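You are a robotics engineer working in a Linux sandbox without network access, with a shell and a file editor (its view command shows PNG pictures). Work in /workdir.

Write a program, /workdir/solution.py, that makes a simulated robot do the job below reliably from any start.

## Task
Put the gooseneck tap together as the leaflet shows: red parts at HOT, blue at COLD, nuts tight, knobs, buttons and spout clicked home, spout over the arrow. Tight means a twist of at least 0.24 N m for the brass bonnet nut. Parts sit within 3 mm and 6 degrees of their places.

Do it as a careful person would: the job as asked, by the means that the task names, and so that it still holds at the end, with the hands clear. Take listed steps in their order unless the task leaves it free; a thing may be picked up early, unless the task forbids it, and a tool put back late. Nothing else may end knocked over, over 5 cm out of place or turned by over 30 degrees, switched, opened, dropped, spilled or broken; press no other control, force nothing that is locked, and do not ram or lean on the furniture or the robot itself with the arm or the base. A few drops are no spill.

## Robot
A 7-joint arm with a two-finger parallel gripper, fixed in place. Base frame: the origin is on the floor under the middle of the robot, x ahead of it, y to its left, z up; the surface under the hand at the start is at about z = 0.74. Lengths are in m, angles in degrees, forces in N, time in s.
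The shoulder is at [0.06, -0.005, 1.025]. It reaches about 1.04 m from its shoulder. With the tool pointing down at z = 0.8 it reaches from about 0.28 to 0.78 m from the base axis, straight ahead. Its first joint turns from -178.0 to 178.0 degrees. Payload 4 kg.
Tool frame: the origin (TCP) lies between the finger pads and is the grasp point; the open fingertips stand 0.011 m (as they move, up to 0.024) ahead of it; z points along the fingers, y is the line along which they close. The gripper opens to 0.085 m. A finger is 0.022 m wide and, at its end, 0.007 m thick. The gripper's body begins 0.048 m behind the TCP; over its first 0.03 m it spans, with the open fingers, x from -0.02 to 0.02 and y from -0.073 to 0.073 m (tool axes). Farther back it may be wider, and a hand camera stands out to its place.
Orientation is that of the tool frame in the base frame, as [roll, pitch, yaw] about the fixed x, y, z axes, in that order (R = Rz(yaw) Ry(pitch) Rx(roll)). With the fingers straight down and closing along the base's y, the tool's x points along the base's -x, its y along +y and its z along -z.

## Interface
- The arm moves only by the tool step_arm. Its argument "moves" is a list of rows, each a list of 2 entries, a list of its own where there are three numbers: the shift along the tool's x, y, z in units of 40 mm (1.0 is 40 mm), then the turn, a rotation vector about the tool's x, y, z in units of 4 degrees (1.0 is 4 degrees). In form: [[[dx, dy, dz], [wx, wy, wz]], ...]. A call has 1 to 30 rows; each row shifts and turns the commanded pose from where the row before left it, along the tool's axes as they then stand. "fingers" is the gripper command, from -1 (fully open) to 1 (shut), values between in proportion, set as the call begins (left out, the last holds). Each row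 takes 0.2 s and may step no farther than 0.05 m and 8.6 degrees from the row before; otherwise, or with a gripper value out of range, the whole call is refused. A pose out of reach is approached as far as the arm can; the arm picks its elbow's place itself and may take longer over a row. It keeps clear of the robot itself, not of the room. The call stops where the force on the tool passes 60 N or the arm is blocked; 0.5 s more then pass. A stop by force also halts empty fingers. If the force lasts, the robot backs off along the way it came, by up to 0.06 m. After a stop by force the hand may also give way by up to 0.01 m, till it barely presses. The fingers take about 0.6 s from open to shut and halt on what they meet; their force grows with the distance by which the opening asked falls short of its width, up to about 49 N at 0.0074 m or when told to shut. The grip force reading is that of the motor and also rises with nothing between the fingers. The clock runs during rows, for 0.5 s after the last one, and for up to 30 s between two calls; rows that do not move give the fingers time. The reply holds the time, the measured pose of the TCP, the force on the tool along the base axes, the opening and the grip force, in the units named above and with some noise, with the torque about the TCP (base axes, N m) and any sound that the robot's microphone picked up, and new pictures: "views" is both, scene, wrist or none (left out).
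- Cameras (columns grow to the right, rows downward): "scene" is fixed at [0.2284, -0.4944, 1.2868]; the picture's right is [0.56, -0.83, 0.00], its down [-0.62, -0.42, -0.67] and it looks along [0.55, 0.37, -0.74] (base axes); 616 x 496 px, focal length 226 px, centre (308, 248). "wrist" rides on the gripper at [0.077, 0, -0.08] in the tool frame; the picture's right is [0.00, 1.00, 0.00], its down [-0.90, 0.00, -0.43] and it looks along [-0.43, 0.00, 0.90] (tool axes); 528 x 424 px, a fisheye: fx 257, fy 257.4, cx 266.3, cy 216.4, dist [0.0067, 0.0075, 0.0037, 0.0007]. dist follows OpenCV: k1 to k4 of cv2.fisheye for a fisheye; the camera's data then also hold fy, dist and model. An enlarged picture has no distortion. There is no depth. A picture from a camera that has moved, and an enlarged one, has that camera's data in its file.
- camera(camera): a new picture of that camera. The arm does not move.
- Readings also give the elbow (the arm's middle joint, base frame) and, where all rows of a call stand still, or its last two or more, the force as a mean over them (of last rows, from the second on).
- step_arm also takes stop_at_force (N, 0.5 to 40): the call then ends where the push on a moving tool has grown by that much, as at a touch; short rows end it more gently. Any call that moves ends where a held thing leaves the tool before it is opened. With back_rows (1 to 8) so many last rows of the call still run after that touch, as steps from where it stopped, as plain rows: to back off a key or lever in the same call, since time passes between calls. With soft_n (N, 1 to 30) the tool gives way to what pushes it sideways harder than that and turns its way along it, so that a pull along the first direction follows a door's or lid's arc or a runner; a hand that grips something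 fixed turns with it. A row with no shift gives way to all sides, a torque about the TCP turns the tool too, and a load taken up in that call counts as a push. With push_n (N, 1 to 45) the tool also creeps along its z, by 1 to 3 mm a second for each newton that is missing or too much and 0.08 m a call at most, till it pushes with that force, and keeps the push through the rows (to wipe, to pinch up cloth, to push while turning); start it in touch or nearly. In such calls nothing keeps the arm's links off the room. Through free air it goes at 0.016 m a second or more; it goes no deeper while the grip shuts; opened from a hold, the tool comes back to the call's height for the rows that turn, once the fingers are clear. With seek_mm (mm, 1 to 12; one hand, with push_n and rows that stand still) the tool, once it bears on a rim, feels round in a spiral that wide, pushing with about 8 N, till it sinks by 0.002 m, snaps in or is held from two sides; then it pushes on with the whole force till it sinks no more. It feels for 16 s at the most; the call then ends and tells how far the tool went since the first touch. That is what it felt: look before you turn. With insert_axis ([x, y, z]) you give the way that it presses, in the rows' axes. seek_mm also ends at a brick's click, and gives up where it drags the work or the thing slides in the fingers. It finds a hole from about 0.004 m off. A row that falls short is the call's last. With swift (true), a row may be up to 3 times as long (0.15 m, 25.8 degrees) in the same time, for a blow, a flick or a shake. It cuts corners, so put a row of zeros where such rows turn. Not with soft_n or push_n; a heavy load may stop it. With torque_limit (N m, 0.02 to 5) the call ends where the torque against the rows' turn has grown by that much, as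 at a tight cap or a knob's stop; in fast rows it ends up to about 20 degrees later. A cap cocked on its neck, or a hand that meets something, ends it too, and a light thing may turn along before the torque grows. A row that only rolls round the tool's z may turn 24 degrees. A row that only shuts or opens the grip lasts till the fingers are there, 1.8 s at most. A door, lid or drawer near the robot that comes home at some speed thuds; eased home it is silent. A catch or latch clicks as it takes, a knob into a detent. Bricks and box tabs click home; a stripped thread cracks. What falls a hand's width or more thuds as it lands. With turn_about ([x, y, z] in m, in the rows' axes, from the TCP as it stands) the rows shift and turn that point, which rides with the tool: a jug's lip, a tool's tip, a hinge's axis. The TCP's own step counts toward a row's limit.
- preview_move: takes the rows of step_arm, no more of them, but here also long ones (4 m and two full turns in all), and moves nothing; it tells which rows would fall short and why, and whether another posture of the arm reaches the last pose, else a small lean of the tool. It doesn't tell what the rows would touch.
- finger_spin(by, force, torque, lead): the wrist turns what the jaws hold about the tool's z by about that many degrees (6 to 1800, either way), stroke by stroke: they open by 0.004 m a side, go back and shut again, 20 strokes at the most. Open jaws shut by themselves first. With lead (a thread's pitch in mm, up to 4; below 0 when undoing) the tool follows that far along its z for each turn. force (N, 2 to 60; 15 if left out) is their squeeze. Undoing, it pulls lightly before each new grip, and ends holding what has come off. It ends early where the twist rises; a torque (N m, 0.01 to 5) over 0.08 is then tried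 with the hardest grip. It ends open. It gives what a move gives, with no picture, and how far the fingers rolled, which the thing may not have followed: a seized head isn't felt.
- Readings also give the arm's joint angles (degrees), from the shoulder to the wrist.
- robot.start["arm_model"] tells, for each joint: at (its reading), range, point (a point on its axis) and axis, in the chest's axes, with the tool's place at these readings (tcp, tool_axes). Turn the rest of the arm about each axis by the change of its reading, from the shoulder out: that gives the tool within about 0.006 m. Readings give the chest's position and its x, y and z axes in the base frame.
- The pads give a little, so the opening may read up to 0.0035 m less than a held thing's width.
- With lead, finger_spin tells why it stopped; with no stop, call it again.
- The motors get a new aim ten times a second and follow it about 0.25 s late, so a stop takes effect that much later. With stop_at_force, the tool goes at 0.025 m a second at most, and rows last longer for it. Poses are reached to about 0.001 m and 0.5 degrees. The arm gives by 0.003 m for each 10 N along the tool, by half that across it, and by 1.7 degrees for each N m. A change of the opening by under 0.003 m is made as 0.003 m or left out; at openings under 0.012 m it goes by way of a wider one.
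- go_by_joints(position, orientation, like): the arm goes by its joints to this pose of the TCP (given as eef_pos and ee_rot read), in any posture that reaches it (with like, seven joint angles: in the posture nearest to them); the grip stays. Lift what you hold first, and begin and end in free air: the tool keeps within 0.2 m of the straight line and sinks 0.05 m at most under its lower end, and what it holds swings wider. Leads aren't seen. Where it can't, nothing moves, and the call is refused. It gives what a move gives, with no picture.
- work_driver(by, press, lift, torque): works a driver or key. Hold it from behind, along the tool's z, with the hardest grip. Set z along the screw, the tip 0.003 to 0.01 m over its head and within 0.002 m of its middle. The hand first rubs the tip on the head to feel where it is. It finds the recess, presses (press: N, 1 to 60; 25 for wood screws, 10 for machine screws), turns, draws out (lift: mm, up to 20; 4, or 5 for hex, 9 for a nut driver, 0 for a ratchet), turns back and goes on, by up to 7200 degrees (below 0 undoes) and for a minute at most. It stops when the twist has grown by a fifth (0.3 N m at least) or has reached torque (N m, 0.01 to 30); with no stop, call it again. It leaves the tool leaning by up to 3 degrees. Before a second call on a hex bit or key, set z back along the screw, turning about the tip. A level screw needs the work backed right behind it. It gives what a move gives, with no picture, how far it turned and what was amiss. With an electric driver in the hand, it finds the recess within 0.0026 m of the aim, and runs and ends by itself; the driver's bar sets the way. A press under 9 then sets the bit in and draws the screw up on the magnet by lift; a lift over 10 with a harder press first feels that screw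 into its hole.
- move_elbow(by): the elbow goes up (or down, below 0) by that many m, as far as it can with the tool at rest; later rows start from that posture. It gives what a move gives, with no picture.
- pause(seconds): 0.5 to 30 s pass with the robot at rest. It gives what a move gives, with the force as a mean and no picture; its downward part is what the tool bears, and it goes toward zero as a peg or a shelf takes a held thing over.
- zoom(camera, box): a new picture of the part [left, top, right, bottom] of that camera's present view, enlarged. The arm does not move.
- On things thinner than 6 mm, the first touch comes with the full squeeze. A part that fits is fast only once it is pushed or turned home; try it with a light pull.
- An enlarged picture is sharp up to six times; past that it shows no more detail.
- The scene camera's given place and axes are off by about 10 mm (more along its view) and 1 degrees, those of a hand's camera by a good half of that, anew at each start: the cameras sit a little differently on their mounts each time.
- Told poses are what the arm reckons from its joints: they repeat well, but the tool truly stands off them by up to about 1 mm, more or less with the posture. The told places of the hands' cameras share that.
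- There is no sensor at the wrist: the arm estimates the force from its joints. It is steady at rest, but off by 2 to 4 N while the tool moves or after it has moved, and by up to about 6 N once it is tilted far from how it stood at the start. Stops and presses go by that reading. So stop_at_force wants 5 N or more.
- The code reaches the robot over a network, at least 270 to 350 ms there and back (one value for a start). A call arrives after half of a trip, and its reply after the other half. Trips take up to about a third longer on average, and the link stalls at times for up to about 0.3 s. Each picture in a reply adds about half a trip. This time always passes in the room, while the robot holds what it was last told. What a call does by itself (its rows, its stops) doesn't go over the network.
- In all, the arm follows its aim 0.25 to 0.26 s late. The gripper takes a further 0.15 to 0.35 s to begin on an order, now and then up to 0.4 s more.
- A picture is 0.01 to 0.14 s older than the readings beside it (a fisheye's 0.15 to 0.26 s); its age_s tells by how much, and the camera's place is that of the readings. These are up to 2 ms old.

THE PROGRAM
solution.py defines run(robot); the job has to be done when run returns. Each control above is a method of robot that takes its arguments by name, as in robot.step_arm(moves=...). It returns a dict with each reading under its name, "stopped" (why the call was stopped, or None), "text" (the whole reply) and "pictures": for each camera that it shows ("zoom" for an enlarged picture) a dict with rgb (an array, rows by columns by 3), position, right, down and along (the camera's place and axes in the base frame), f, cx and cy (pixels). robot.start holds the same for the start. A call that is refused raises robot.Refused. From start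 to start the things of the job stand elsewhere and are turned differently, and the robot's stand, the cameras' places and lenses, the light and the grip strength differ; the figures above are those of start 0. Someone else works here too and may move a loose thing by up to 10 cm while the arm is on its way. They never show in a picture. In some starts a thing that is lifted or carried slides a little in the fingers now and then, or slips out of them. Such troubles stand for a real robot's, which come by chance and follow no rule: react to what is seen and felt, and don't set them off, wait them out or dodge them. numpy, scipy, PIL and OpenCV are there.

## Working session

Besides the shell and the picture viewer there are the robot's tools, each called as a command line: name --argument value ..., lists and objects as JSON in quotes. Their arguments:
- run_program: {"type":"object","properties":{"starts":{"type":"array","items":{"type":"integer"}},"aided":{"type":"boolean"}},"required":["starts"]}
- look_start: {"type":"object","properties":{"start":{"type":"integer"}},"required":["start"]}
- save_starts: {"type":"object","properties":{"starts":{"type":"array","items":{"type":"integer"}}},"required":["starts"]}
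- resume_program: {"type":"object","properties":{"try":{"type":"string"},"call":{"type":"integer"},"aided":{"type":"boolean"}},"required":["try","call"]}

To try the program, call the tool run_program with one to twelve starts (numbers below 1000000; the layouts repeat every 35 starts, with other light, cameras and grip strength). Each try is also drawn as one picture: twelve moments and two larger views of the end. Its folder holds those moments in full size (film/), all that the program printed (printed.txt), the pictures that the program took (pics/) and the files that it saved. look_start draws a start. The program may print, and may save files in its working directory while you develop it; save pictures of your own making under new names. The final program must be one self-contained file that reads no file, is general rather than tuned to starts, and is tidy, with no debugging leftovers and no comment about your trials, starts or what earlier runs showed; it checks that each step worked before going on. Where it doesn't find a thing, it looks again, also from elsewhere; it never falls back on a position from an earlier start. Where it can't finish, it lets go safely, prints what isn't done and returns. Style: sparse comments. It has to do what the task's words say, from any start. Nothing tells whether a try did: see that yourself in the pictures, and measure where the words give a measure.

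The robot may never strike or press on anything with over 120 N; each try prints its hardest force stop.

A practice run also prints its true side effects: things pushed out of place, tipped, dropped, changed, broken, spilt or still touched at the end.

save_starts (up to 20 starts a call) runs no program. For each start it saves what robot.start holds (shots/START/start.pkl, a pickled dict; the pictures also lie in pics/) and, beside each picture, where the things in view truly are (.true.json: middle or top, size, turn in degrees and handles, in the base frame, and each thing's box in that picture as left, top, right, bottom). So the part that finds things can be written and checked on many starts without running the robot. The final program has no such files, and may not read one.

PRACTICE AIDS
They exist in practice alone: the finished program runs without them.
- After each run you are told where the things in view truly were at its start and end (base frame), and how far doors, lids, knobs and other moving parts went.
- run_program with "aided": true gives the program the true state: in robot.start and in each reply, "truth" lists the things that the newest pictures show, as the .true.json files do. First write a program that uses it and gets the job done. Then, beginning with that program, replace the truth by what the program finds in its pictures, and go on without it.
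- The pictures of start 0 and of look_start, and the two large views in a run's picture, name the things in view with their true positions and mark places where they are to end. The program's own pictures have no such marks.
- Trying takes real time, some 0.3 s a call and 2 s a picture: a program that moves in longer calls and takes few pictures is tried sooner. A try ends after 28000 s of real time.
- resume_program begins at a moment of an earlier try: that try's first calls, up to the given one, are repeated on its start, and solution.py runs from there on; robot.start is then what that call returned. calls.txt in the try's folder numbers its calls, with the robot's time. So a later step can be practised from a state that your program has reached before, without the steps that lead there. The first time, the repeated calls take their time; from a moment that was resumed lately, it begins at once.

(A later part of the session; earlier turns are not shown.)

run_program --starts '[1,3,4,5,6,7,8,19]' --aided true

```text
start 1: the program ran to its end; ended at 782 s after 289 calls; force stops 0; side effects: none; picture: runs/020_start1/film.png
truly, at the start (base frame, m): red cartridge middle [0.757, 0.04, 0.766], turned 12.0 degrees; blue cartridge middle [0.765, 0.286, 0.766], turned -121.0 degrees; chrome spout collar middle [0.713, -0.076, 0.756], turned -90.0 degrees; brass bonnet nut middle [0.562, 0.145, 0.748], turned -125.0 degrees; brass bonnet nut middle [0.691, 0.031, 0.748], turned -59.0 degrees; white tap knob middle [0.415, -0.194, 0.755], turned 29.0 degrees; white tap knob middle [0.605, -0.497, 0.755], turned -80.0 degrees; red index button middle [0.505, 0.263, 0.747], turned 143.0 degrees; blue index button middle [0.472, 0.081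, 0.747], turned -78.0 degrees; gooseneck spout middle [0.666, -0.4, 0.835], turned -90.0 degrees
truly, at the end (base frame, m): chrome spout collar middle [0.611, -0.1, 0.806], turned -160.0 degrees; brass bonnet nut middle [0.61, 0.002, 0.81], turned -143.0 degrees; brass bonnet nut middle [0.61, -0.201, 0.81], turned -80.0 degrees; white tap knob middle [0.61, 0.002, 0.835], turned 59.0 degrees; white tap knob middle [0.61, -0.201, 0.835], turned -39.0 degrees; red index button middle [0.61, 0.002, 0.852], turned 118.0 degrees; blue index button middle [0.61, -0.201, 0.852], turned -108.0 degrees; gooseneck spout middle [0.434, -0.082, 0.754], turned 15.0 degrees
nut: the nut did not go in
spout: the spout did not go in
spout: the spout did not go in
no spout was found

start 3: the program ran to its end; ended at 791 s after 295 calls; force stops 0; side effects: none; picture: runs/020_start3/film.png
truly, at the start (base frame, m): red cartridge middle [0.713, 0.201, 0.766], turned 63.0 degrees; blue cartridge middle [0.796, 0.163, 0.766], turned 85.0 degrees; chrome spout collar middle [0.761, 0.039, 0.756], turned -18.0 degrees; brass bonnet nut middle [0.533, 0.444, 0.748], turned 108.0 degrees; brass bonnet nut middle [0.555, 0.352, 0.748], turned -123.0 degrees; white tap knob middle [0.44, -0.151, 0.755], turned 115.0 degrees; white tap knob middle [0.633, -0.304, 0.755], turned -51.0 degrees; red index button middle [0.477, 0.405, 0.747], turned 165.0 degrees; blue index button middle [0.437, 0.2, 0.747], turned -138.0 degrees; gooseneck spout middle [0.666, -0.15, 0.835], turned -90.0 degrees
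truly, at the end (base frame, m): chrome spout collar middle [0.61, 0.151, 0.806], turned 63.0 degrees; brass bonnet nut middle [0.61, 0.252, 0.81], turned 82.0 degrees; brass bonnet nut middle [0.61, 0.049, 0.81], turned 143.0 degrees; white tap knob middle [0.61, 0.252, 0.835], turned 156.0 degrees; white tap knob middle [0.61, 0.049, 0.835], turned -10.0 degrees; red index button middle [0.61, 0.252, 0.852], turned 144.0 degrees; blue index button middle [0.61, 0.049, 0.852], turned -158.0 degrees; gooseneck spout middle [0.502, -0.127, 0.754], turned -25.0 degrees
cartridge: the blue cartridge did not go in
nut: the nut did not go in
spout: there is no room to fit the spout
spout: there is no room to fit the spout
spout: the arm was held up on its way
spout: there is no room to fit the spout
no spout was found

start 4: the program ran to its end; ended at 745 s after 273 calls; force stops 0; side effects: none; picture: runs/020_start4/film.png
truly, at the start (base frame, m): red cartridge middle [0.63, 0.008, 0.766], turned 33.0 degrees; blue cartridge middle [0.681, -0.407, 0.766], turned 128.0 degrees; chrome spout collar middle [0.368, -0.539, 0.756], turned -161.0 degrees; brass bonnet nut middle [0.733, -0.241, 0.748], turned 110.0 degrees; brass bonnet nut middle [0.683, -0.196, 0.748], turned 12.0 degrees; white tap knob middle [0.257, -0.373, 0.755], turned 52.0 degrees; white tap knob middle [0.186, -0.527, 0.755], turned -98.0 degrees; red index button middle [0.738, -0.153, 0.747], turned -168.0 degrees; blue index button middle [0.639, -0.068, 0.747], turned 85.0 degrees; gooseneck spout middle [0.365, -0.648, 0.835], turned -135.0 degrees
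truly, at the end (base frame, m): chrome spout collar middle [0.538, -0.396, 0.806], turned 164.0 degrees; brass bonnet nut middle [0.465, -0.468, 0.81], turned 105.0 degrees; brass bonnet nut middle [0.609, -0.324, 0.81], turned -19.0 degrees; white tap knob middle [0.609, -0.324, 0.835], turned 77.0 degrees; white tap knob middle [0.465, -0.468, 0.835], turned -63.0 degrees; red index button middle [0.609, -0.324, 0.852], turned 168.0 degrees; blue index button middle [0.465, -0.468, 0.852], turned 51.0 degrees; gooseneck spout middle [0.501, -0.359, 0.885], turned -136.0 degrees
The tap is assembled.

start 5: the program ran to its end; ended at 463 s after 159 calls; force stops 0; side effects: none; picture: runs/020_start5/film.png
truly, at the start (base frame, m): red cartridge middle [0.838, 0.208, 0.766], turned 88.0 degrees; blue cartridge middle [0.491, -0.056, 0.766], turned 0.0 degrees; chrome spout collar middle [0.436, -0.205, 0.756], turned 18.0 degrees; brass bonnet nut middle [0.653, 0.308, 0.748], turned -105.0 degrees; brass bonnet nut middle [0.463, 0.056, 0.748], turned -110.0 degrees; white tap knob middle [0.321, -0.325, 0.755], turned 146.0 degrees; white tap knob middle [0.529, -0.478, 0.755], turned 157.0 degrees; red index button middle [0.556, 0.149, 0.747], turned -134.0 degrees; blue index button middle [0.638, 0.106, 0.747], turned -74.0 degrees; gooseneck spout middle [0.666, -0.45, 0.835], turned -90.0 degrees
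truly, at the end (base frame, m): 
nut: the nut has been moved
nut: the nut did not go in
nut: the nut did not go in
nut: the part slipped out of the fingers
nut: the arm was held up on its way
nut: the arm was held up on its way
nut: the arm was held up on its way
nut: the arm was held up on its way
nut: the arm was held up on its way
nut: the arm was held up on its way
nut: the arm was held up on its way
the nut is not fitted

start 6: the program ran to its end; ended at 780 s after 286 calls; force stops 0; side effects: none; picture: runs/020_start6/film.png
truly, at the start (base frame, m): red cartridge middle [0.735, 0.19, 0.766], turned -28.0 degrees; blue cartridge middle [0.324, 0.25, 0.766], turned -123.0 degrees; chrome spout collar middle [0.75, -0.141, 0.756], turned -8.0 degrees; brass bonnet nut middle [0.536, 0.35, 0.748], turned 111.0 degrees; brass bonnet nut middle [0.653, 0.273, 0.748], turned 142.0 degrees; white tap knob middle [0.514, -0.151, 0.755], turned -96.0 degrees; white tap knob middle [0.56, -0.338, 0.755], turned 11.0 degrees; red index button middle [0.466, 0.399, 0.747], turned -77.0 degrees; blue index button middle [0.416, 0.224, 0.747], turned -110.0 degrees; gooseneck spout middle [0.666, -0.25, 0.835], turned -90.0 degrees
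truly, at the end (base frame, m): chrome spout collar middle [0.61, 0.051, 0.806], turned 42.0 degrees; brass bonnet nut middle [0.61, 0.152, 0.81], turned 90.0 degrees; brass bonnet nut middle [0.61, -0.052, 0.81], turned 103.0 degrees; white tap knob middle [0.61, 0.152, 0.835], turned -85.0 degrees; white tap knob middle [0.61, -0.052, 0.835], turned 71.0 degrees; red index button middle [0.61, 0.152, 0.852], turned -99.0 degrees; blue index button middle [0.61, -0.052, 0.852], turned -151.0 degrees; gooseneck spout middle [0.558, 0.051, 0.885], turned -91.0 degrees
spout: the spout is no longer where it was
The tap is assembled.

start 7: the program ran to its end; ended at 1014 s after 408 calls; force stops 0; side effects: none; picture: runs/020_start7/film.png
truly, at the start (base frame, m): red cartridge middle [0.55, 0.556, 0.766], turned 77.0 degrees; blue cartridge middle [0.47, 0.461, 0.766], turned -171.0 degrees; chrome spout collar middle [0.714, 0.047, 0.756], turned 47.0 degrees; brass bonnet nut middle [0.438, 0.361, 0.748], turned 9.0 degrees; brass bonnet nut middle [0.581, 0.436, 0.748], turned -11.0 degrees; white tap knob middle [0.578, -0.079, 0.755], turned 5.0 degrees; white tap knob middle [0.488, -0.148, 0.755], turned 147.0 degrees; red index button middle [0.364, 0.558, 0.747], turned -5.0 degrees; blue index button middle [0.425, 0.273, 0.747], turned -53.0 degrees; gooseneck spout middle [0.666, -0.15, 0.835], turned -90.0 degrees; leaflet middle [0.925, 0.182, 0.873], turned -99.0 degrees
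truly, at the end (base frame, m): chrome spout collar middle [0.61, 0.15, 0.806], turned 126.0 degrees; brass bonnet nut middle [0.61, 0.049, 0.81], turned -21.0 degrees; brass bonnet nut middle [0.61, 0.252, 0.81], turned -20.0 degrees; white tap knob middle [0.61, 0.049, 0.835], turned -62.0 degrees; white tap knob middle [0.61, 0.252, 0.835], turned -153.0 degrees; red index button middle [0.61, 0.252, 0.852], turned -29.0 degrees; blue index button middle [0.61, 0.049, 0.852], turned -84.0 degrees; gooseneck spout middle [0.461, -0.138, 0.754], turned -8.0 degrees
cartridge: the red cartridge did not go in
cartridge: the red cartridge did not go in
knob: the part slipped out of the fingers
button: the part slipped out of the fingers
button: the red button did not go in
button: the red button did not go in
collar: the part slipped out of the fingers
spout: there is no room to fit the spout
spout: there is no room to fit the spout
spout: the arm was held up on its way
spout: there is no room to fit the spout
no spout was found

start 8: the program ran to its end; ended at 726 s after 271 calls; force stops 0; side effects: none; picture: runs/020_start8/film.png
truly, at the start (base frame, m): red cartridge middle [0.491, 0.221, 0.766], turned -147.0 degrees; blue cartridge middle [0.786, -0.174, 0.766], turned 33.0 degrees; chrome spout collar middle [0.518, -0.244, 0.756], turned 103.0 degrees; brass bonnet nut middle [0.806, 0.082, 0.748], turned -172.0 degrees; brass bonnet nut middle [0.555, 0.089, 0.748], turned -97.0 degrees; white tap knob middle [0.382, -0.291, 0.755], turned -131.0 degrees; white tap knob middle [0.534, -0.461, 0.755], turned -169.0 degrees; red index button middle [0.513, 0.172, 0.747], turned -25.0 degrees; blue index button middle [0.467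, 0.079, 0.747], turned 4.0 degrees; gooseneck spout middle [0.716, -0.4, 0.835], turned -90.0 degrees
truly, at the end (base frame, m): chrome spout collar middle [0.66, -0.1, 0.806], turned 54.0 degrees; brass bonnet nut middle [0.66, -0.201, 0.81], turned 175.0 degrees; brass bonnet nut middle [0.66, 0.002, 0.81], turned -101.0 degrees; white tap knob middle [0.66, 0.002, 0.835], turned -91.0 degrees; white tap knob middle [0.66, -0.201, 0.835], turned -149.0 degrees; red index button middle [0.66, 0.002, 0.852], turned -45.0 degrees; blue index button middle [0.66, -0.201, 0.852], turned -26.0 degrees; gooseneck spout middle [0.608, -0.1, 0.885], turned -89.0 degrees
The tap is assembled.

start 19: the program ran to its end; ended at 409 s after 159 calls; force stops 0; side effects: none; picture: runs/020_start19/film.png
truly, at the start (base frame, m): red cartridge middle [0.374, 0.562, 0.766], turned -64.0 degrees; blue cartridge middle [0.399, 0.751, 0.766], turned -27.0 degrees; chrome spout collar middle [0.554, 0.202, 0.756], turned 74.0 degrees; brass bonnet nut middle [0.357, 0.626, 0.748], turned -72.0 degrees; brass bonnet nut middle [0.441, 0.37, 0.748], turned -9.0 degrees; white tap knob middle [0.699, 0.152, 0.755], turned -72.0 degrees; white tap knob middle [0.668, 0.002, 0.755], turned 130.0 degrees; blue index button middle [0.238, 0.487, 0.747], turned 85.0 degrees; gooseneck spout middle [0.86, 0.224, 0.835], turned -45.0 degrees
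truly, at the end (base frame, m): blue cartridge middle [0.68, 0.324, 0.818], turned -83.0 degrees; chrome spout collar middle [0.554, 0.202, 0.756], turned 74.0 degrees; brass bonnet nut middle [0.361, 0.375, 0.748], turned -42.0 degrees; brass bonnet nut middle [0.536, 0.468, 0.81], turned -4.0 degrees; white tap knob middle [0.699, 0.152, 0.755], turned -72.0 degrees; white tap knob middle [0.668, 0.002, 0.755], turned 130.0 degrees; red index button middle [0.275, 0.657, 0.747], turned 65.0 degrees; blue index button middle [0.238, 0.487, 0.747], turned 85.0 degrees; gooseneck spout middle [0.86, 0.224, 0.835], turned -45.0 degrees
nut: there is no room to fit the nut
nut: there is no room to fit the nut
nut: there is no room to fit the nut
nut: there is no room to fit the nut
nut: there is no room to fit the nut
nut: there is no room to fit the nut
nut: there is no room to fit the nut
nut: there is no room to fit the nut
the nut is not fitted
```

```bash
cd /workdir && ls && wc -l src/*.py && cat src/a_base.py src/b_view.py src/c_arm.py
```

```text
build.py
dev
mont.py
pics
runs
shots
solution.py
src
start0
tab.py
tmp
  228 src/a_base.py
  165 src/b_view.py
  161 src/c_arm.py
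   62 src/d_table.py
  285 src/e_scene.py
  127 src/f_plan.py
  346 src/g_job.py
 1374 total
"""Assembles the gooseneck tap: cartridges, nuts, knobs, buttons, collar, spout."""
from collections import Counter
from itertools import product

import cv2
import numpy as np
from numpy.lib.stride_tricks import sliding_window_view
from scipy.optimize import least_squares
from scipy.spatial import ConvexHull, cKDTree
from scipy.spatial.transform import Rotation

MM = 0.001
X, Y, Z = np.eye(3)


class Failed(Exception):
    """A step did not work; it may be tried again."""


class GivenUp(Exception):
    """The job can't be finished."""


# ---------------------------------------------------------------- geometry

def unit(v):
    return v / (np.linalg.norm(v, axis=-1, keepdims=True) + 1e-12)


def turn(vector):
    """Rotation matrix of a rotation vector in degrees."""
    return Rotation.from_rotvec(vector, degrees=True).as_matrix()


def turn_of(R):
    return Rotation.from_matrix(R).as_rotvec(degrees=True)


def angle(a, b):
    return np.degrees(np.arctan2(np.linalg.norm(np.cross(a, b)), a @ b))


def swing(a, b):
    """Shortest rotation that takes direction a to direction b."""
    return turn(unit(np.cross(a, b) + 1e-9 * X) * angle(a, b))


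def bearing(v):
    return np.degrees(np.arctan2(v[1], v[0]))


def wrap(degrees):
    return (degrees + 180) % 360 - 180


def apart(a, b):
    """Horizontal distance."""
    return np.linalg.norm((a - b)[..., :2], axis=-1)


class Pose:
    def __init__(self, p=(0, 0, 0), R=np.eye(3)):
        self.p, self.R = np.array(p, float), np.array(R, float)

    def __matmul__(self, other):
        return Pose(self(other.p), self.R @ other.R)

    def __call__(self, points):
        return np.asarray(points) @ self.R.T + self.p

    def __add__(self, shift):
        return Pose(self.p + shift, self.R)

    def local(self, points):
        return (points - self.p) @ self.R

    def inverse(self):
        return Pose(-self.p @ self.R, self.R.T)

    def turned(self, R, about):
        return Pose(about + R @ (self.p - about), R @ self.R)

    @property
    def axis(self):
        return self.R[:, 2]


# ---------------------------------------------------------------- the parts

class Turned:
    """A solid of revolution, given by the (radius, height) corners of its section in mm."""
    CELL = 0.1 * MM

    def __init__(self, *corners, rims=True):
        self.corners = np.array(corners, float) * MM
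        self.radius, self.height = self.corners.max(0)
        self.walls = list(zip(self.corners, np.roll(self.corners, -1, 0)))
        self.rims = [c for c in self.corners if c[0] > 0 and rims]
        cells = np.round(self.corners / self.CELL).astype(np.int32) + 4
        section = np.zeros(cells.max(0)[::-1] + 5, np.uint8)
        cv2.fillPoly(section, [cells], 1)
        section[:, :4] = section[:, 4:5]
        self.section = cv2.erode(section, np.ones((5, 5), np.uint8))

    def holds(self, points):
        cells = np.stack([points[..., 2], np.hypot(points[..., 0], points[..., 1])]) / self.CELL
        row, column = (np.clip(c + 4.5, 0, n - 1).astype(int)
                       for c, n in zip(cells, self.section.shape))
        return self.section[row, column] > 0

    @staticmethod
    def circle(r, h, spacing):
        t = np.linspace(0, 2 * np.pi, int(2 * np.pi * r / spacing) + 3, endpoint=False)
        return np.column_stack([r * np.cos(t), r * np.sin(t), np.full_like(t, h)])

    @staticmethod
    def along(a, b, spacing):
        count = int(np.linalg.norm(b - a) / spacing) + 1
        return a + (b - a) * (np.arange(count)[:, None] + 0.5) / count

    def skin(self):
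        levels = [*self.corners, *np.vstack([self.along(a, b, 6 * MM) for a, b in self.walls])]
        return np.vstack([self.circle(r, h, 6 * MM) for r, h in levels])

    def outline(self, eye, spacing):
        """Points and tangents of the rims and of the silhouette seen from eye."""
        points = [np.zeros((0, 3))] + [self.circle(r, h, spacing) for r, h in self.rims]
        tangents = [unit(np.cross(Z, p)) for p in points]
        for a, b in self.walls:
            dr, dh = b - a
            if abs(dh) < 1.5 * MM or a[0] + b[0] == 0:
                continue
            cosine = (a[0] + dr / dh * (eye[2] - a[1])) / (np.hypot(*eye[:2]) + 1e-9)
            for side in (-1, 1) if abs(cosine) < 1 else ():
                t = np.arctan2(eye[1], eye[0]) + side * np.arccos(cosine)
                plane = np.array([[np.cos(t), np.sin(t), 0], Z])
                points.append(self.along(a, b, spacing) @ plane)
                tangents.append(np.tile(unit((b - a) @ plane), (len(points[-1]), 1)))
        return np.vstack(points), np.vstack(tangents)


def gooseneck():
    """Spigot and riser, the arch as short pipes in the x-z plane, and the outlet."""
    riser = Turned((0, 0), (8, 0), (10, 3.5), (10, 30), (18, 30), (18, 34), (10.6, 42.7),
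                   (9.5, 42.7), (9.5, 119), (0, 119))
    riser.rims.pop()
    outlet = Turned((0, 0), (11.5, 0), (11.5, 16), (0, 16))
    pipe = Turned((0, 0), (9.5, 0), (9.5, 14.5), (0, 14.5), rims=False)
    pieces = [(Pose(), riser), (Pose([110 * MM, 0, 93 * MM]), outlet),
              (Pose([110 * MM, 0, 106 * MM]), pipe)]
    for a in range(0, 180, 15):
        start = np.array([55, 0, 119]) * MM - turn(a * Y) @ X * 55 * MM
        pieces.append((Pose(start, turn((a + 7.5) * Y)), pipe))
    return pieces


SHAPES = {kind: [(Pose(), Turned(*section))] for kind, section in {
    'seat': [(9.45, 0), (13.5, 0), (13.5, 22), (10.46, 22), (9.45, 21)],
    'socket': [(10.35, 0), (15, 0), (15, 32), (11.57, 32), (10.35, 30.8)],
    'cartridge': [(0, 0), (8, 0), (9, 1.2), (9, 21.3), (12, 21.3), (12, 23.8), (4.5, 24),
                  (4.4, 51), (3.2, 52), (0, 52)],
    'nut': [(14.5, 0), (18, 0), (18.15, 13), (16.63, 17), (5.25, 17), (5.25, 13), (14.5, 13)],
    'knob': [(5, 0), (17.5, 0), (23, 5.5), (23.3, 25), (20.24, 31), (10.25, 31), (9.5, 30),
             (9.5, 23), (5, 23)],
    'button': [(0, 0), (8.7, 0), (8.7, 6.8), (12, 6.8), (12, 13), (10, 15), (0, 15)],
    'collar': [(15.6, 0), (25.3, 0), (25.3, 8.4), (19.23, 32), (15.6, 32)],
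}.items()}
SHAPES['spout'] = gooseneck()
SKINS = {kind: np.vstack([at(solid.skin()) for at, solid in pieces])
         for kind, pieces in SHAPES.items()}


class Thing:
    """A part or tube; its pose has the origin at the foot and z along the axis."""

    def __init__(self, kind, pose, colour=None):
        self.kind, self.pose, self.colour = kind, pose, colour
        self.radius, self.height = SHAPES[kind][0][1].radius, SHAPES[kind][0][1].height

    def at(self, pose):
        return Thing(self.kind, pose, self.colour)

    def moved(self, motion):
        return self.at(motion @ self.pose)

    def pieces(self):
        return [(self.pose @ at, solid) for at, solid in SHAPES[self.kind]]

    def skin(self):
        return self.pose(SKINS[self.kind])

    def __str__(self):
        return f'{self.colour} {self.kind}' if self.colour else self.kind

    @property
    def middle(self):
        return self.pose(Z * self.height / 2)

    @property
    def top(self):
        return self.pose(Z * self.height)

    @property
    def upright(self):
        return angle(self.pose.axis, Z) < 12


# ---------------------------------------------------------------- the hand

def fingertip(opening):
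    """How far the fingertips stand ahead of the TCP."""
    return np.sqrt(0.05715 ** 2 - (opening / 2 - 0.0054) ** 2) - 0.0325


def hand_boxes(opening):
    """The hand as boxes (low corner, high corner) in the tool frame; the pads come first."""
    y, z = opening / 2 / MM, fingertip(opening) / MM
    finger = np.array([[(-11, y, z - 38), (11, y + 8, z)],
                       [(-11, y, z - 40), (11, y + 15, z - 4)],
                       [(-14, y + 3, z - 55), (14, y + 26, z - 30)],
                       [(-20, y + 3, -62), (20, y + 36, z - 42)]])
    body = [[(-20, -73, -100), (20, 73, -55)], [(-20, -42, -100), (20, 42, -48)],
            [(-38, -38, -140), (38, 38, -78)], [(-46, -46, -350), (46, 46, -140)],
            [(-56, -19, -123), (-30, 19, -82)], [(30, -16, -118), (98, 16, -78)],
            [(30, -47, -171), (79, 47, -136)]]
    fingers = np.stack([finger, np.sort(finger * (1, -1, 1), axis=1)], 1).reshape(-1, 2, 3)
    return np.vstack([fingers, body]) * MM


# ---------------------------------------------------------------- seeing

class View:
    """A picture with its camera; hand is (tool pose, opening) at the time it was taken."""

    def __init__(self, picture, hand, camera=None):
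        self.picture, self.hand = picture, hand
        self.rgb = picture['rgb'].astype(np.float32)
        self.focal = np.array([picture['f'], picture.get('fy', picture['f'])])
        self.centre = np.array([picture['cx'], picture['cy']])
        self.dist = picture['dist'] if picture.get('model') == 'fisheye' else None
        self.camera = camera or camera_of(picture)
        self.soft = cv2.GaussianBlur(np.sqrt(self.rgb + 4), (0, 0), 0.8)
        self.fields = {}

    def bend(self, t):
        return 1 + sum(k * t ** (2 * i + 2) for i, k in enumerate(self.dist))

    def pixel(self, points):
        v = self.camera.local(points)
        if self.dist is None:
            scale = 1 / np.maximum(v[..., 2], 1e-4)
        else:
            r = np.hypot(v[..., 0], v[..., 1]) + 1e-12
            t = np.arctan2(r, v[..., 2])
            scale = t * self.bend(t) / r
        return self.centre + self.focal * v[..., :2] * scale[..., None]

    def on_plane(self, pixel, point, normal=Z):
        xy, z = (pixel - self.centre) / self.focal, 1
        if self.dist is not None:
            t = r = np.hypot(*xy) + 1e-12
            for _ in range(8):
                t = r / self.bend(t)
            xy, z = xy / r * np.sin(t), np.cos(t)
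        ray = self.camera.R @ [*xy, z]
        return self.camera.p + ray * ((point - self.camera.p) @ normal) / (ray @ normal)

    def grain(self, point):
        """Size of a pixel at that point."""
        return np.linalg.norm(point - self.camera.p) / self.focal[0]

    def covers(self, points):
        uv = self.pixel(points)
        return np.all((uv > 2) & (uv < np.array(self.rgb.shape[1::-1]) - 3), axis=-1)

    def sample(self, image, points):
        return cv2.remap(image, self.pixel(points).astype(np.float32), None, cv2.INTER_LINEAR)

    def behind_hand(self, points):
        tool, opening = self.hand
        eye = tool.local(self.camera.p)
        rays = tool.local(points) - eye + 1e-9
        hidden = np.zeros(points.shape[:-1], bool)
        for box in hand_boxes(opening) + np.array([[-0.7], [0.7]]) * MM:
            if np.any((eye < box[0] - 0.01) | (eye > box[1] + 0.01)):
                a, b = (box[0] - eye) / rays, (box[1] - eye) / rays
                enter, leave = np.minimum(a, b).max(-1), np.maximum(a, b).min(-1)
                hidden |= (enter < leave) & (enter < 1) & (leave > 0)
        return hidden

    def outline(self, things, others=(), spacing=MM):
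        """Visible edge points of the things, with the directions across those edges."""
        eye = self.camera.p
        points, tangents = [], []
        for at, solid in (piece for thing in things for piece in thing.pieces()):
            p, t = solid.outline(at.local(eye), spacing)
            points.append(at(p))
            tangents.append(t @ at.R.T)
        points, tangents = np.vstack(points), np.vstack(tangents)
        shown = self.covers(points) & ~self.behind_hand(points)
        points, tangents = points[shown], tangents[shown]
        rays = unit(eye - points)
        steps = np.r_[0.5:4:0.5, 4:30:1.3, 30:130:4] * MM
        shown = np.ones(len(points), bool)
        for at, solid in (piece for thing in (*things, *others) for piece in thing.pieces()):
            miss = np.linalg.norm(np.cross(at(Z * solid.height / 2) - points, rays), axis=1)
            near = shown & (miss < np.hypot(solid.radius, solid.height / 2))
            line = at.local(points[near])[:, None] + (rays[near] @ at.R)[:, None] * steps[:, None]
            shown[near] = ~solid.holds(line).any(1)
        return points[shown], unit(np.cross(rays, tangents))[shown]

    def field(self, shrink):
        """Edge directions of the shrunk picture as complex numbers, with the angle doubled."""
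        if shrink not in self.fields:
            small = cv2.GaussianBlur(self.soft, (0, 0), 0.45 * shrink)
            size = np.array(self.rgb.shape[1::-1]) // shrink
            small = cv2.warpAffine(small, np.eye(2, 3) / shrink, [int(n) for n in size])
            g = (cv2.Sobel(small, cv2.CV_32F, 1, 0) + 1j * cv2.Sobel(small, cv2.CV_32F, 0, 1)) / 8
            self.fields[shrink] = (g * g).sum(-1) / ((abs(g) ** 2).sum(-1) + 0.2 ** 2)
        return self.fields[shrink]

    def match(self, things, others=(), span=0.0, cell=0.4 * MM, normal=Z):
        """Slides the outline over the picture: (score from 0 to 1, shift in the given plane)."""
        points, across = self.outline(things, others, 2.5 * cell)
        if len(points) < 15:
            return 0.0, np.zeros(3)
        middle = points.mean(0)
        shrink = max(1, round(cell / self.grain(middle)))
        reach = int(span / self.grain(middle) / shrink) + 1
        uv = self.pixel(points)
        along = self.pixel(points + np.cross(across, unit(points - self.camera.p)) * 1e-4) - uv
        wanted = -np.exp(-2j * np.arctan2(along[:, 1], along[:, 0]))
        field = np.pad(self.field(shrink), (reach, reach + 2))
        column, row = np.round(uv / shrink).astype(int).T
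        windows = sliding_window_view(field, (2 * reach + 1,) * 2)[row, column]
        scores = np.tensordot(wanted.astype(np.complex64), windows, 1).real / len(points)
        best = np.array(np.unravel_index(scores.argmax(), scores.shape))[::-1] - reach
        found = self.on_plane(self.pixel(middle) + best * shrink, middle, normal)
        return float(scores.max()), found - middle

    def edges(self, points, across, reach):
        """How far across the outline points the picture's edges lie, and how clear they are."""
        step = 0.5 * self.grain(points.mean(0))
        reach = max(reach, 4 * step)
        offsets = np.arange(-int(reach / step) - 4, int(reach / step) + 5) * step
        strip = self.sample(self.soft, points[:, None] + across[:, None] * offsets[:, None])
        slope = np.linalg.norm(strip[:, 4:] - strip[:, :-4], axis=-1)
        offsets = offsets[2:-2]
        before, peak, after = slope[:, :-2], slope[:, 1:-1], slope[:, 2:]
        worth = np.sqrt(peak) * np.exp(-(offsets[1:-1] / reach) ** 2) * (peak >= before) * (peak > after)
        row, best = np.arange(len(points)), worth.argmax(1)
        before, peak, after = before[row, best], peak[row, best], after[row, best]
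        fine = 0.5 * (before - after) / np.minimum(before - 2 * peak + after, -1e-6)
        weights = (worth[row, best] > 0) * peak ** 2 / (peak ** 2 + 0.5 ** 2)
        return offsets[best + 1] + np.clip(fine, -1, 1) * step, weights

    def fit(self, things, others, freedom):
        """The joint motion of the things that lays their outline on the picture's edges.

        The rows of freedom are the (shift, turn) by which they may typically be off.
        """
        motion, amounts = Pose(), np.zeros(len(freedom))
        pivot = things[0].middle
        for reach in np.array([1.2, 0.8, 0.5, 0.4, 0.4]) * MM:
            points, across = self.outline([thing.moved(motion) for thing in things], others)
            if len(points) < 15:
                break
            offsets, weights = self.edges(points, across, reach)
            slopes = np.hstack([across, np.radians(np.cross(points - pivot, across))]) @ freedom.T
            amounts = robust_solve(slopes, offsets + slopes @ amounts, weights, amounts, reach)
            shift, rotation = np.split(amounts @ freedom, 2)
            motion = Pose().turned(turn(rotation), pivot) + shift
        return motion


def camera_of(picture):
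    axes = np.column_stack([picture['right'], picture['down'], picture['along']])
    return Pose(picture['position'], Rotation.from_matrix(axes).as_matrix())


def robust_solve(slopes, offsets, weights, amounts, reach):
    """Least squares that discounts stray edges, with a unit prior on each amount."""
    for scale in reach * np.array([1, 0.6, 0.4, 0.25, 0.2, 0.2]):
        w = weights / (1 + ((offsets - slopes @ amounts) / scale) ** 2) / (0.25 * MM) ** 2
        normal = slopes.T @ (slopes * w[:, None]) + np.eye(len(amounts))
        amounts = np.linalg.solve(normal, slopes.T @ (w * offsets))
    return amounts


def freedom(shift, rotation=(0, 0, 0), frame=np.eye(3)):
    """Typical errors along (mm) and about (degrees) the axes of a frame."""
    return np.kron(np.eye(2), frame.T) * np.r_[np.multiply(shift, MM), rotation][:, None]


# ---------------------------------------------------------------- moving

SHOULDER = np.array([0.06, -0.005, 1.025])
UPPER_ARM, FOREARM, HAND = 0.421, 0.314, 0.31
LONGEST = 0.718
DOWN = np.diag([1.0, -1.0, -1.0])
STILL = [[0, 0, 0], [0, 0, 0]]
OPEN = 0.085


class Dropped(Failed):
    """The held part has left the fingers."""


def attitude(heading, lean=0, flip=False):
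    """Tool leaning its tip toward a heading, camera on that side (flip: on the other)."""
    return turn(heading * Z) @ turn(-lean * Y) @ DOWN @ turn(180 * flip * Z)


def to_polar(tool):
    """Radius, bearing, height, twist against the bearing, and the two parts of the tilt."""
    offset = tool.p - SHOULDER
    tilt = swing(-Z, tool.axis)
    twist = bearing(tilt.T @ tool.R[:, 0])
    return np.array([np.hypot(*offset[:2]), bearing(offset), tool.p[2],
                     wrap(twist - bearing(offset)), *(turn_of(tilt) @ turn(twist * Z))[:2]])


def from_polar(radius, azimuth, height, twist=0, roll=0, pitch=0):
    place = SHOULDER * (1, 1, 0) + turn(azimuth * Z) @ [radius, 0, height]
    return Pose(place, turn((azimuth + twist) * Z) @ turn([roll, pitch, 0]) @ DOWN)


def between(a, b, step, degrees=7):
    """Poses after a up to b, sweeping round the robot and never winding the wrist up."""
    a, b = to_polar(a), to_polar(b)
    d = b - a
    length = np.linalg.norm([d[0], np.radians(d[1]) * max(a[0], b[0]), d[2]])
    rotation = abs(d[1] + d[3]) + np.hypot(d[4], d[5])
    count = int(max(length / step, rotation / degrees)) + 1
    return [from_polar(*(a + d * (i + 1) / count)) for i in range(count)]


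def wrist_of(tool):
    return tool.p - HAND * tool.axis - SHOULDER


def wrist_bend(tool):
    """Angle between forearm and hand with the elbow up."""
    wrist = wrist_of(tool)
    span = np.linalg.norm(wrist)
    cosine = (span ** 2 + FOREARM ** 2 - UPPER_ARM ** 2) / (2 * span * FOREARM)
    dip = turn(unit(np.cross(Z, wrist)) * np.degrees(np.arccos(np.clip(cosine, -1, 1))))
    return angle(dip @ wrist, tool.axis)


def reachable(tool):
    wrist = wrist_of(tool)
    return (np.linalg.norm(wrist) < LONGEST and np.hypot(*wrist[:2]) > 0.17
            and wrist_bend(tool) < 110 and abs(to_polar(tool)[3]) < 160)


def drawn_in(tool):
    """The pose, moved toward the robot as far as the arm's length demands."""
    wrist = wrist_of(tool)
    excess = np.hypot(*wrist[:2]) - np.sqrt(max(LONGEST ** 2 - wrist[2] ** 2, 0)) + 1e-6
    return tool + unit(wrist * (1, 1, 0)) * -max(excess, 0)


class Arm:
    """The robot's controls; held is the part in the fingers, posed in the tool frame."""

    def __init__(self, robot):
        self.robot = robot
        self.clicks, self.held = 0, None
        self.note(robot.start)
        self.aim = self.tool
        self.wide = robot.start['pictures']['wrist']
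        self.mount = self.tool.inverse() @ camera_of(self.wide)

    def note(self, reply):
        self.reply, self.opening = reply, reply['opening']
        self.tool = Pose(reply['eef_pos'],
                         Rotation.from_euler('xyz', reply['ee_rot'], degrees=True).as_matrix())
        self.clicks += sum('snap' in line or 'click' in line
                           for line in reply['text'].splitlines() if line.startswith('heard'))
        if self.held and 'left the tool' in (reply['stopped'] or ''):
            self.aim, self.held = self.tool, None
            raise Dropped('the part slipped out of the fingers')

    def follow(self, poses, rest=2, opening=None, **options):
        """Runs through the poses; False if the arm was stopped on the way."""
        if opening is not None:
            options['fingers'] = float(np.clip(1 - 2 * opening / OPEN, -1, 1))
        poses = [*poses, *[poses[-1] if poses else self.aim] * rest]
        for first in range(0, len(poses), 30):
            rows = []
            for pose in poses[first:first + 30]:
                step, self.aim = self.aim.inverse() @ pose, pose
                rows.append([(step.p / 0.04).round(7).tolist(),
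                             (turn_of(step.R) / 4).round(7).tolist()])
            self.note(self.robot.step_arm(moves=rows, **options))
            if self.reply['stopped'] or 'out of reach' in self.reply['text']:
                self.aim = self.tool
                return False
        return True

    def go(self, *stations, step=0.03, **options):
        """A move through free air."""
        poses = [pose for a, b in zip((self.aim, *stations), stations)
                 for pose in between(a, b, step)]
        if not self.follow([drawn_in(pose) for pose in poses], **options):
            raise Failed('the arm was held up on its way')
        self.recentre()

    def recentre(self):
        """Rows are relative, so the reckoned aim is drawn toward the readings at rest."""
        error = self.aim.inverse() @ self.tool
        share = 1 if np.linalg.norm(error.p) > 1.5 * MM else 0.4
        self.aim = self.aim @ Pose(error.p * share, turn(turn_of(error.R) * share))

    def feel(self, target, force=7, step=2 * MM):
        """Moves till the target or a touch; True at a touch."""
        return not self.follow(between(self.aim, target, step), stop_at_force=force)

    def fingers(self, opening):
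        self.follow([], rest=1, opening=opening)

    def unwind(self, tool):
        """Goes by the joints to a high pose, in the plain elbow-up posture."""
        self.note(self.robot.go_by_joints(
            position=tool.p.tolist(),
            orientation=Rotation.from_matrix(tool.R).as_euler('xyz', degrees=True).tolist(),
            like=[float(bearing(wrist_of(tool))), 10, 0, 90, 0, 60, 0]))
        self.aim = tool
        self.follow([])
        self.recentre()

    def view(self, picture):
        return View(picture, (self.tool, self.opening), self.tool @ self.mount)

    def look(self):
        return self.view(self.robot.camera(camera='wrist')['pictures']['wrist'])

    def zoom(self, things, margin):
        """An enlarged picture of the things and what lies within margin of them."""
        wide = self.view(self.wide)
        points = np.vstack([thing.skin() for thing in things])
        points = points[wide.covers(points)]
        if len(points) < 10:
            raise Failed('a part is out of sight')
        uv = wide.pixel(points)
        low, high = uv.min(0), uv.max(0)
        half = max((high - low).max() / 2 + margin / wide.grain(points.mean(0)), 30)
        size = np.array(wide.rgb.shape[1::-1])
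        half = min(half, size.min() / 2)
        middle = np.clip((low + high) / 2, half, size - half)
        box = [int(n) for n in (*(middle - half), *(middle + half))]
        return self.view(self.robot.zoom(camera='wrist', box=box)['pictures']['zoom'])
```

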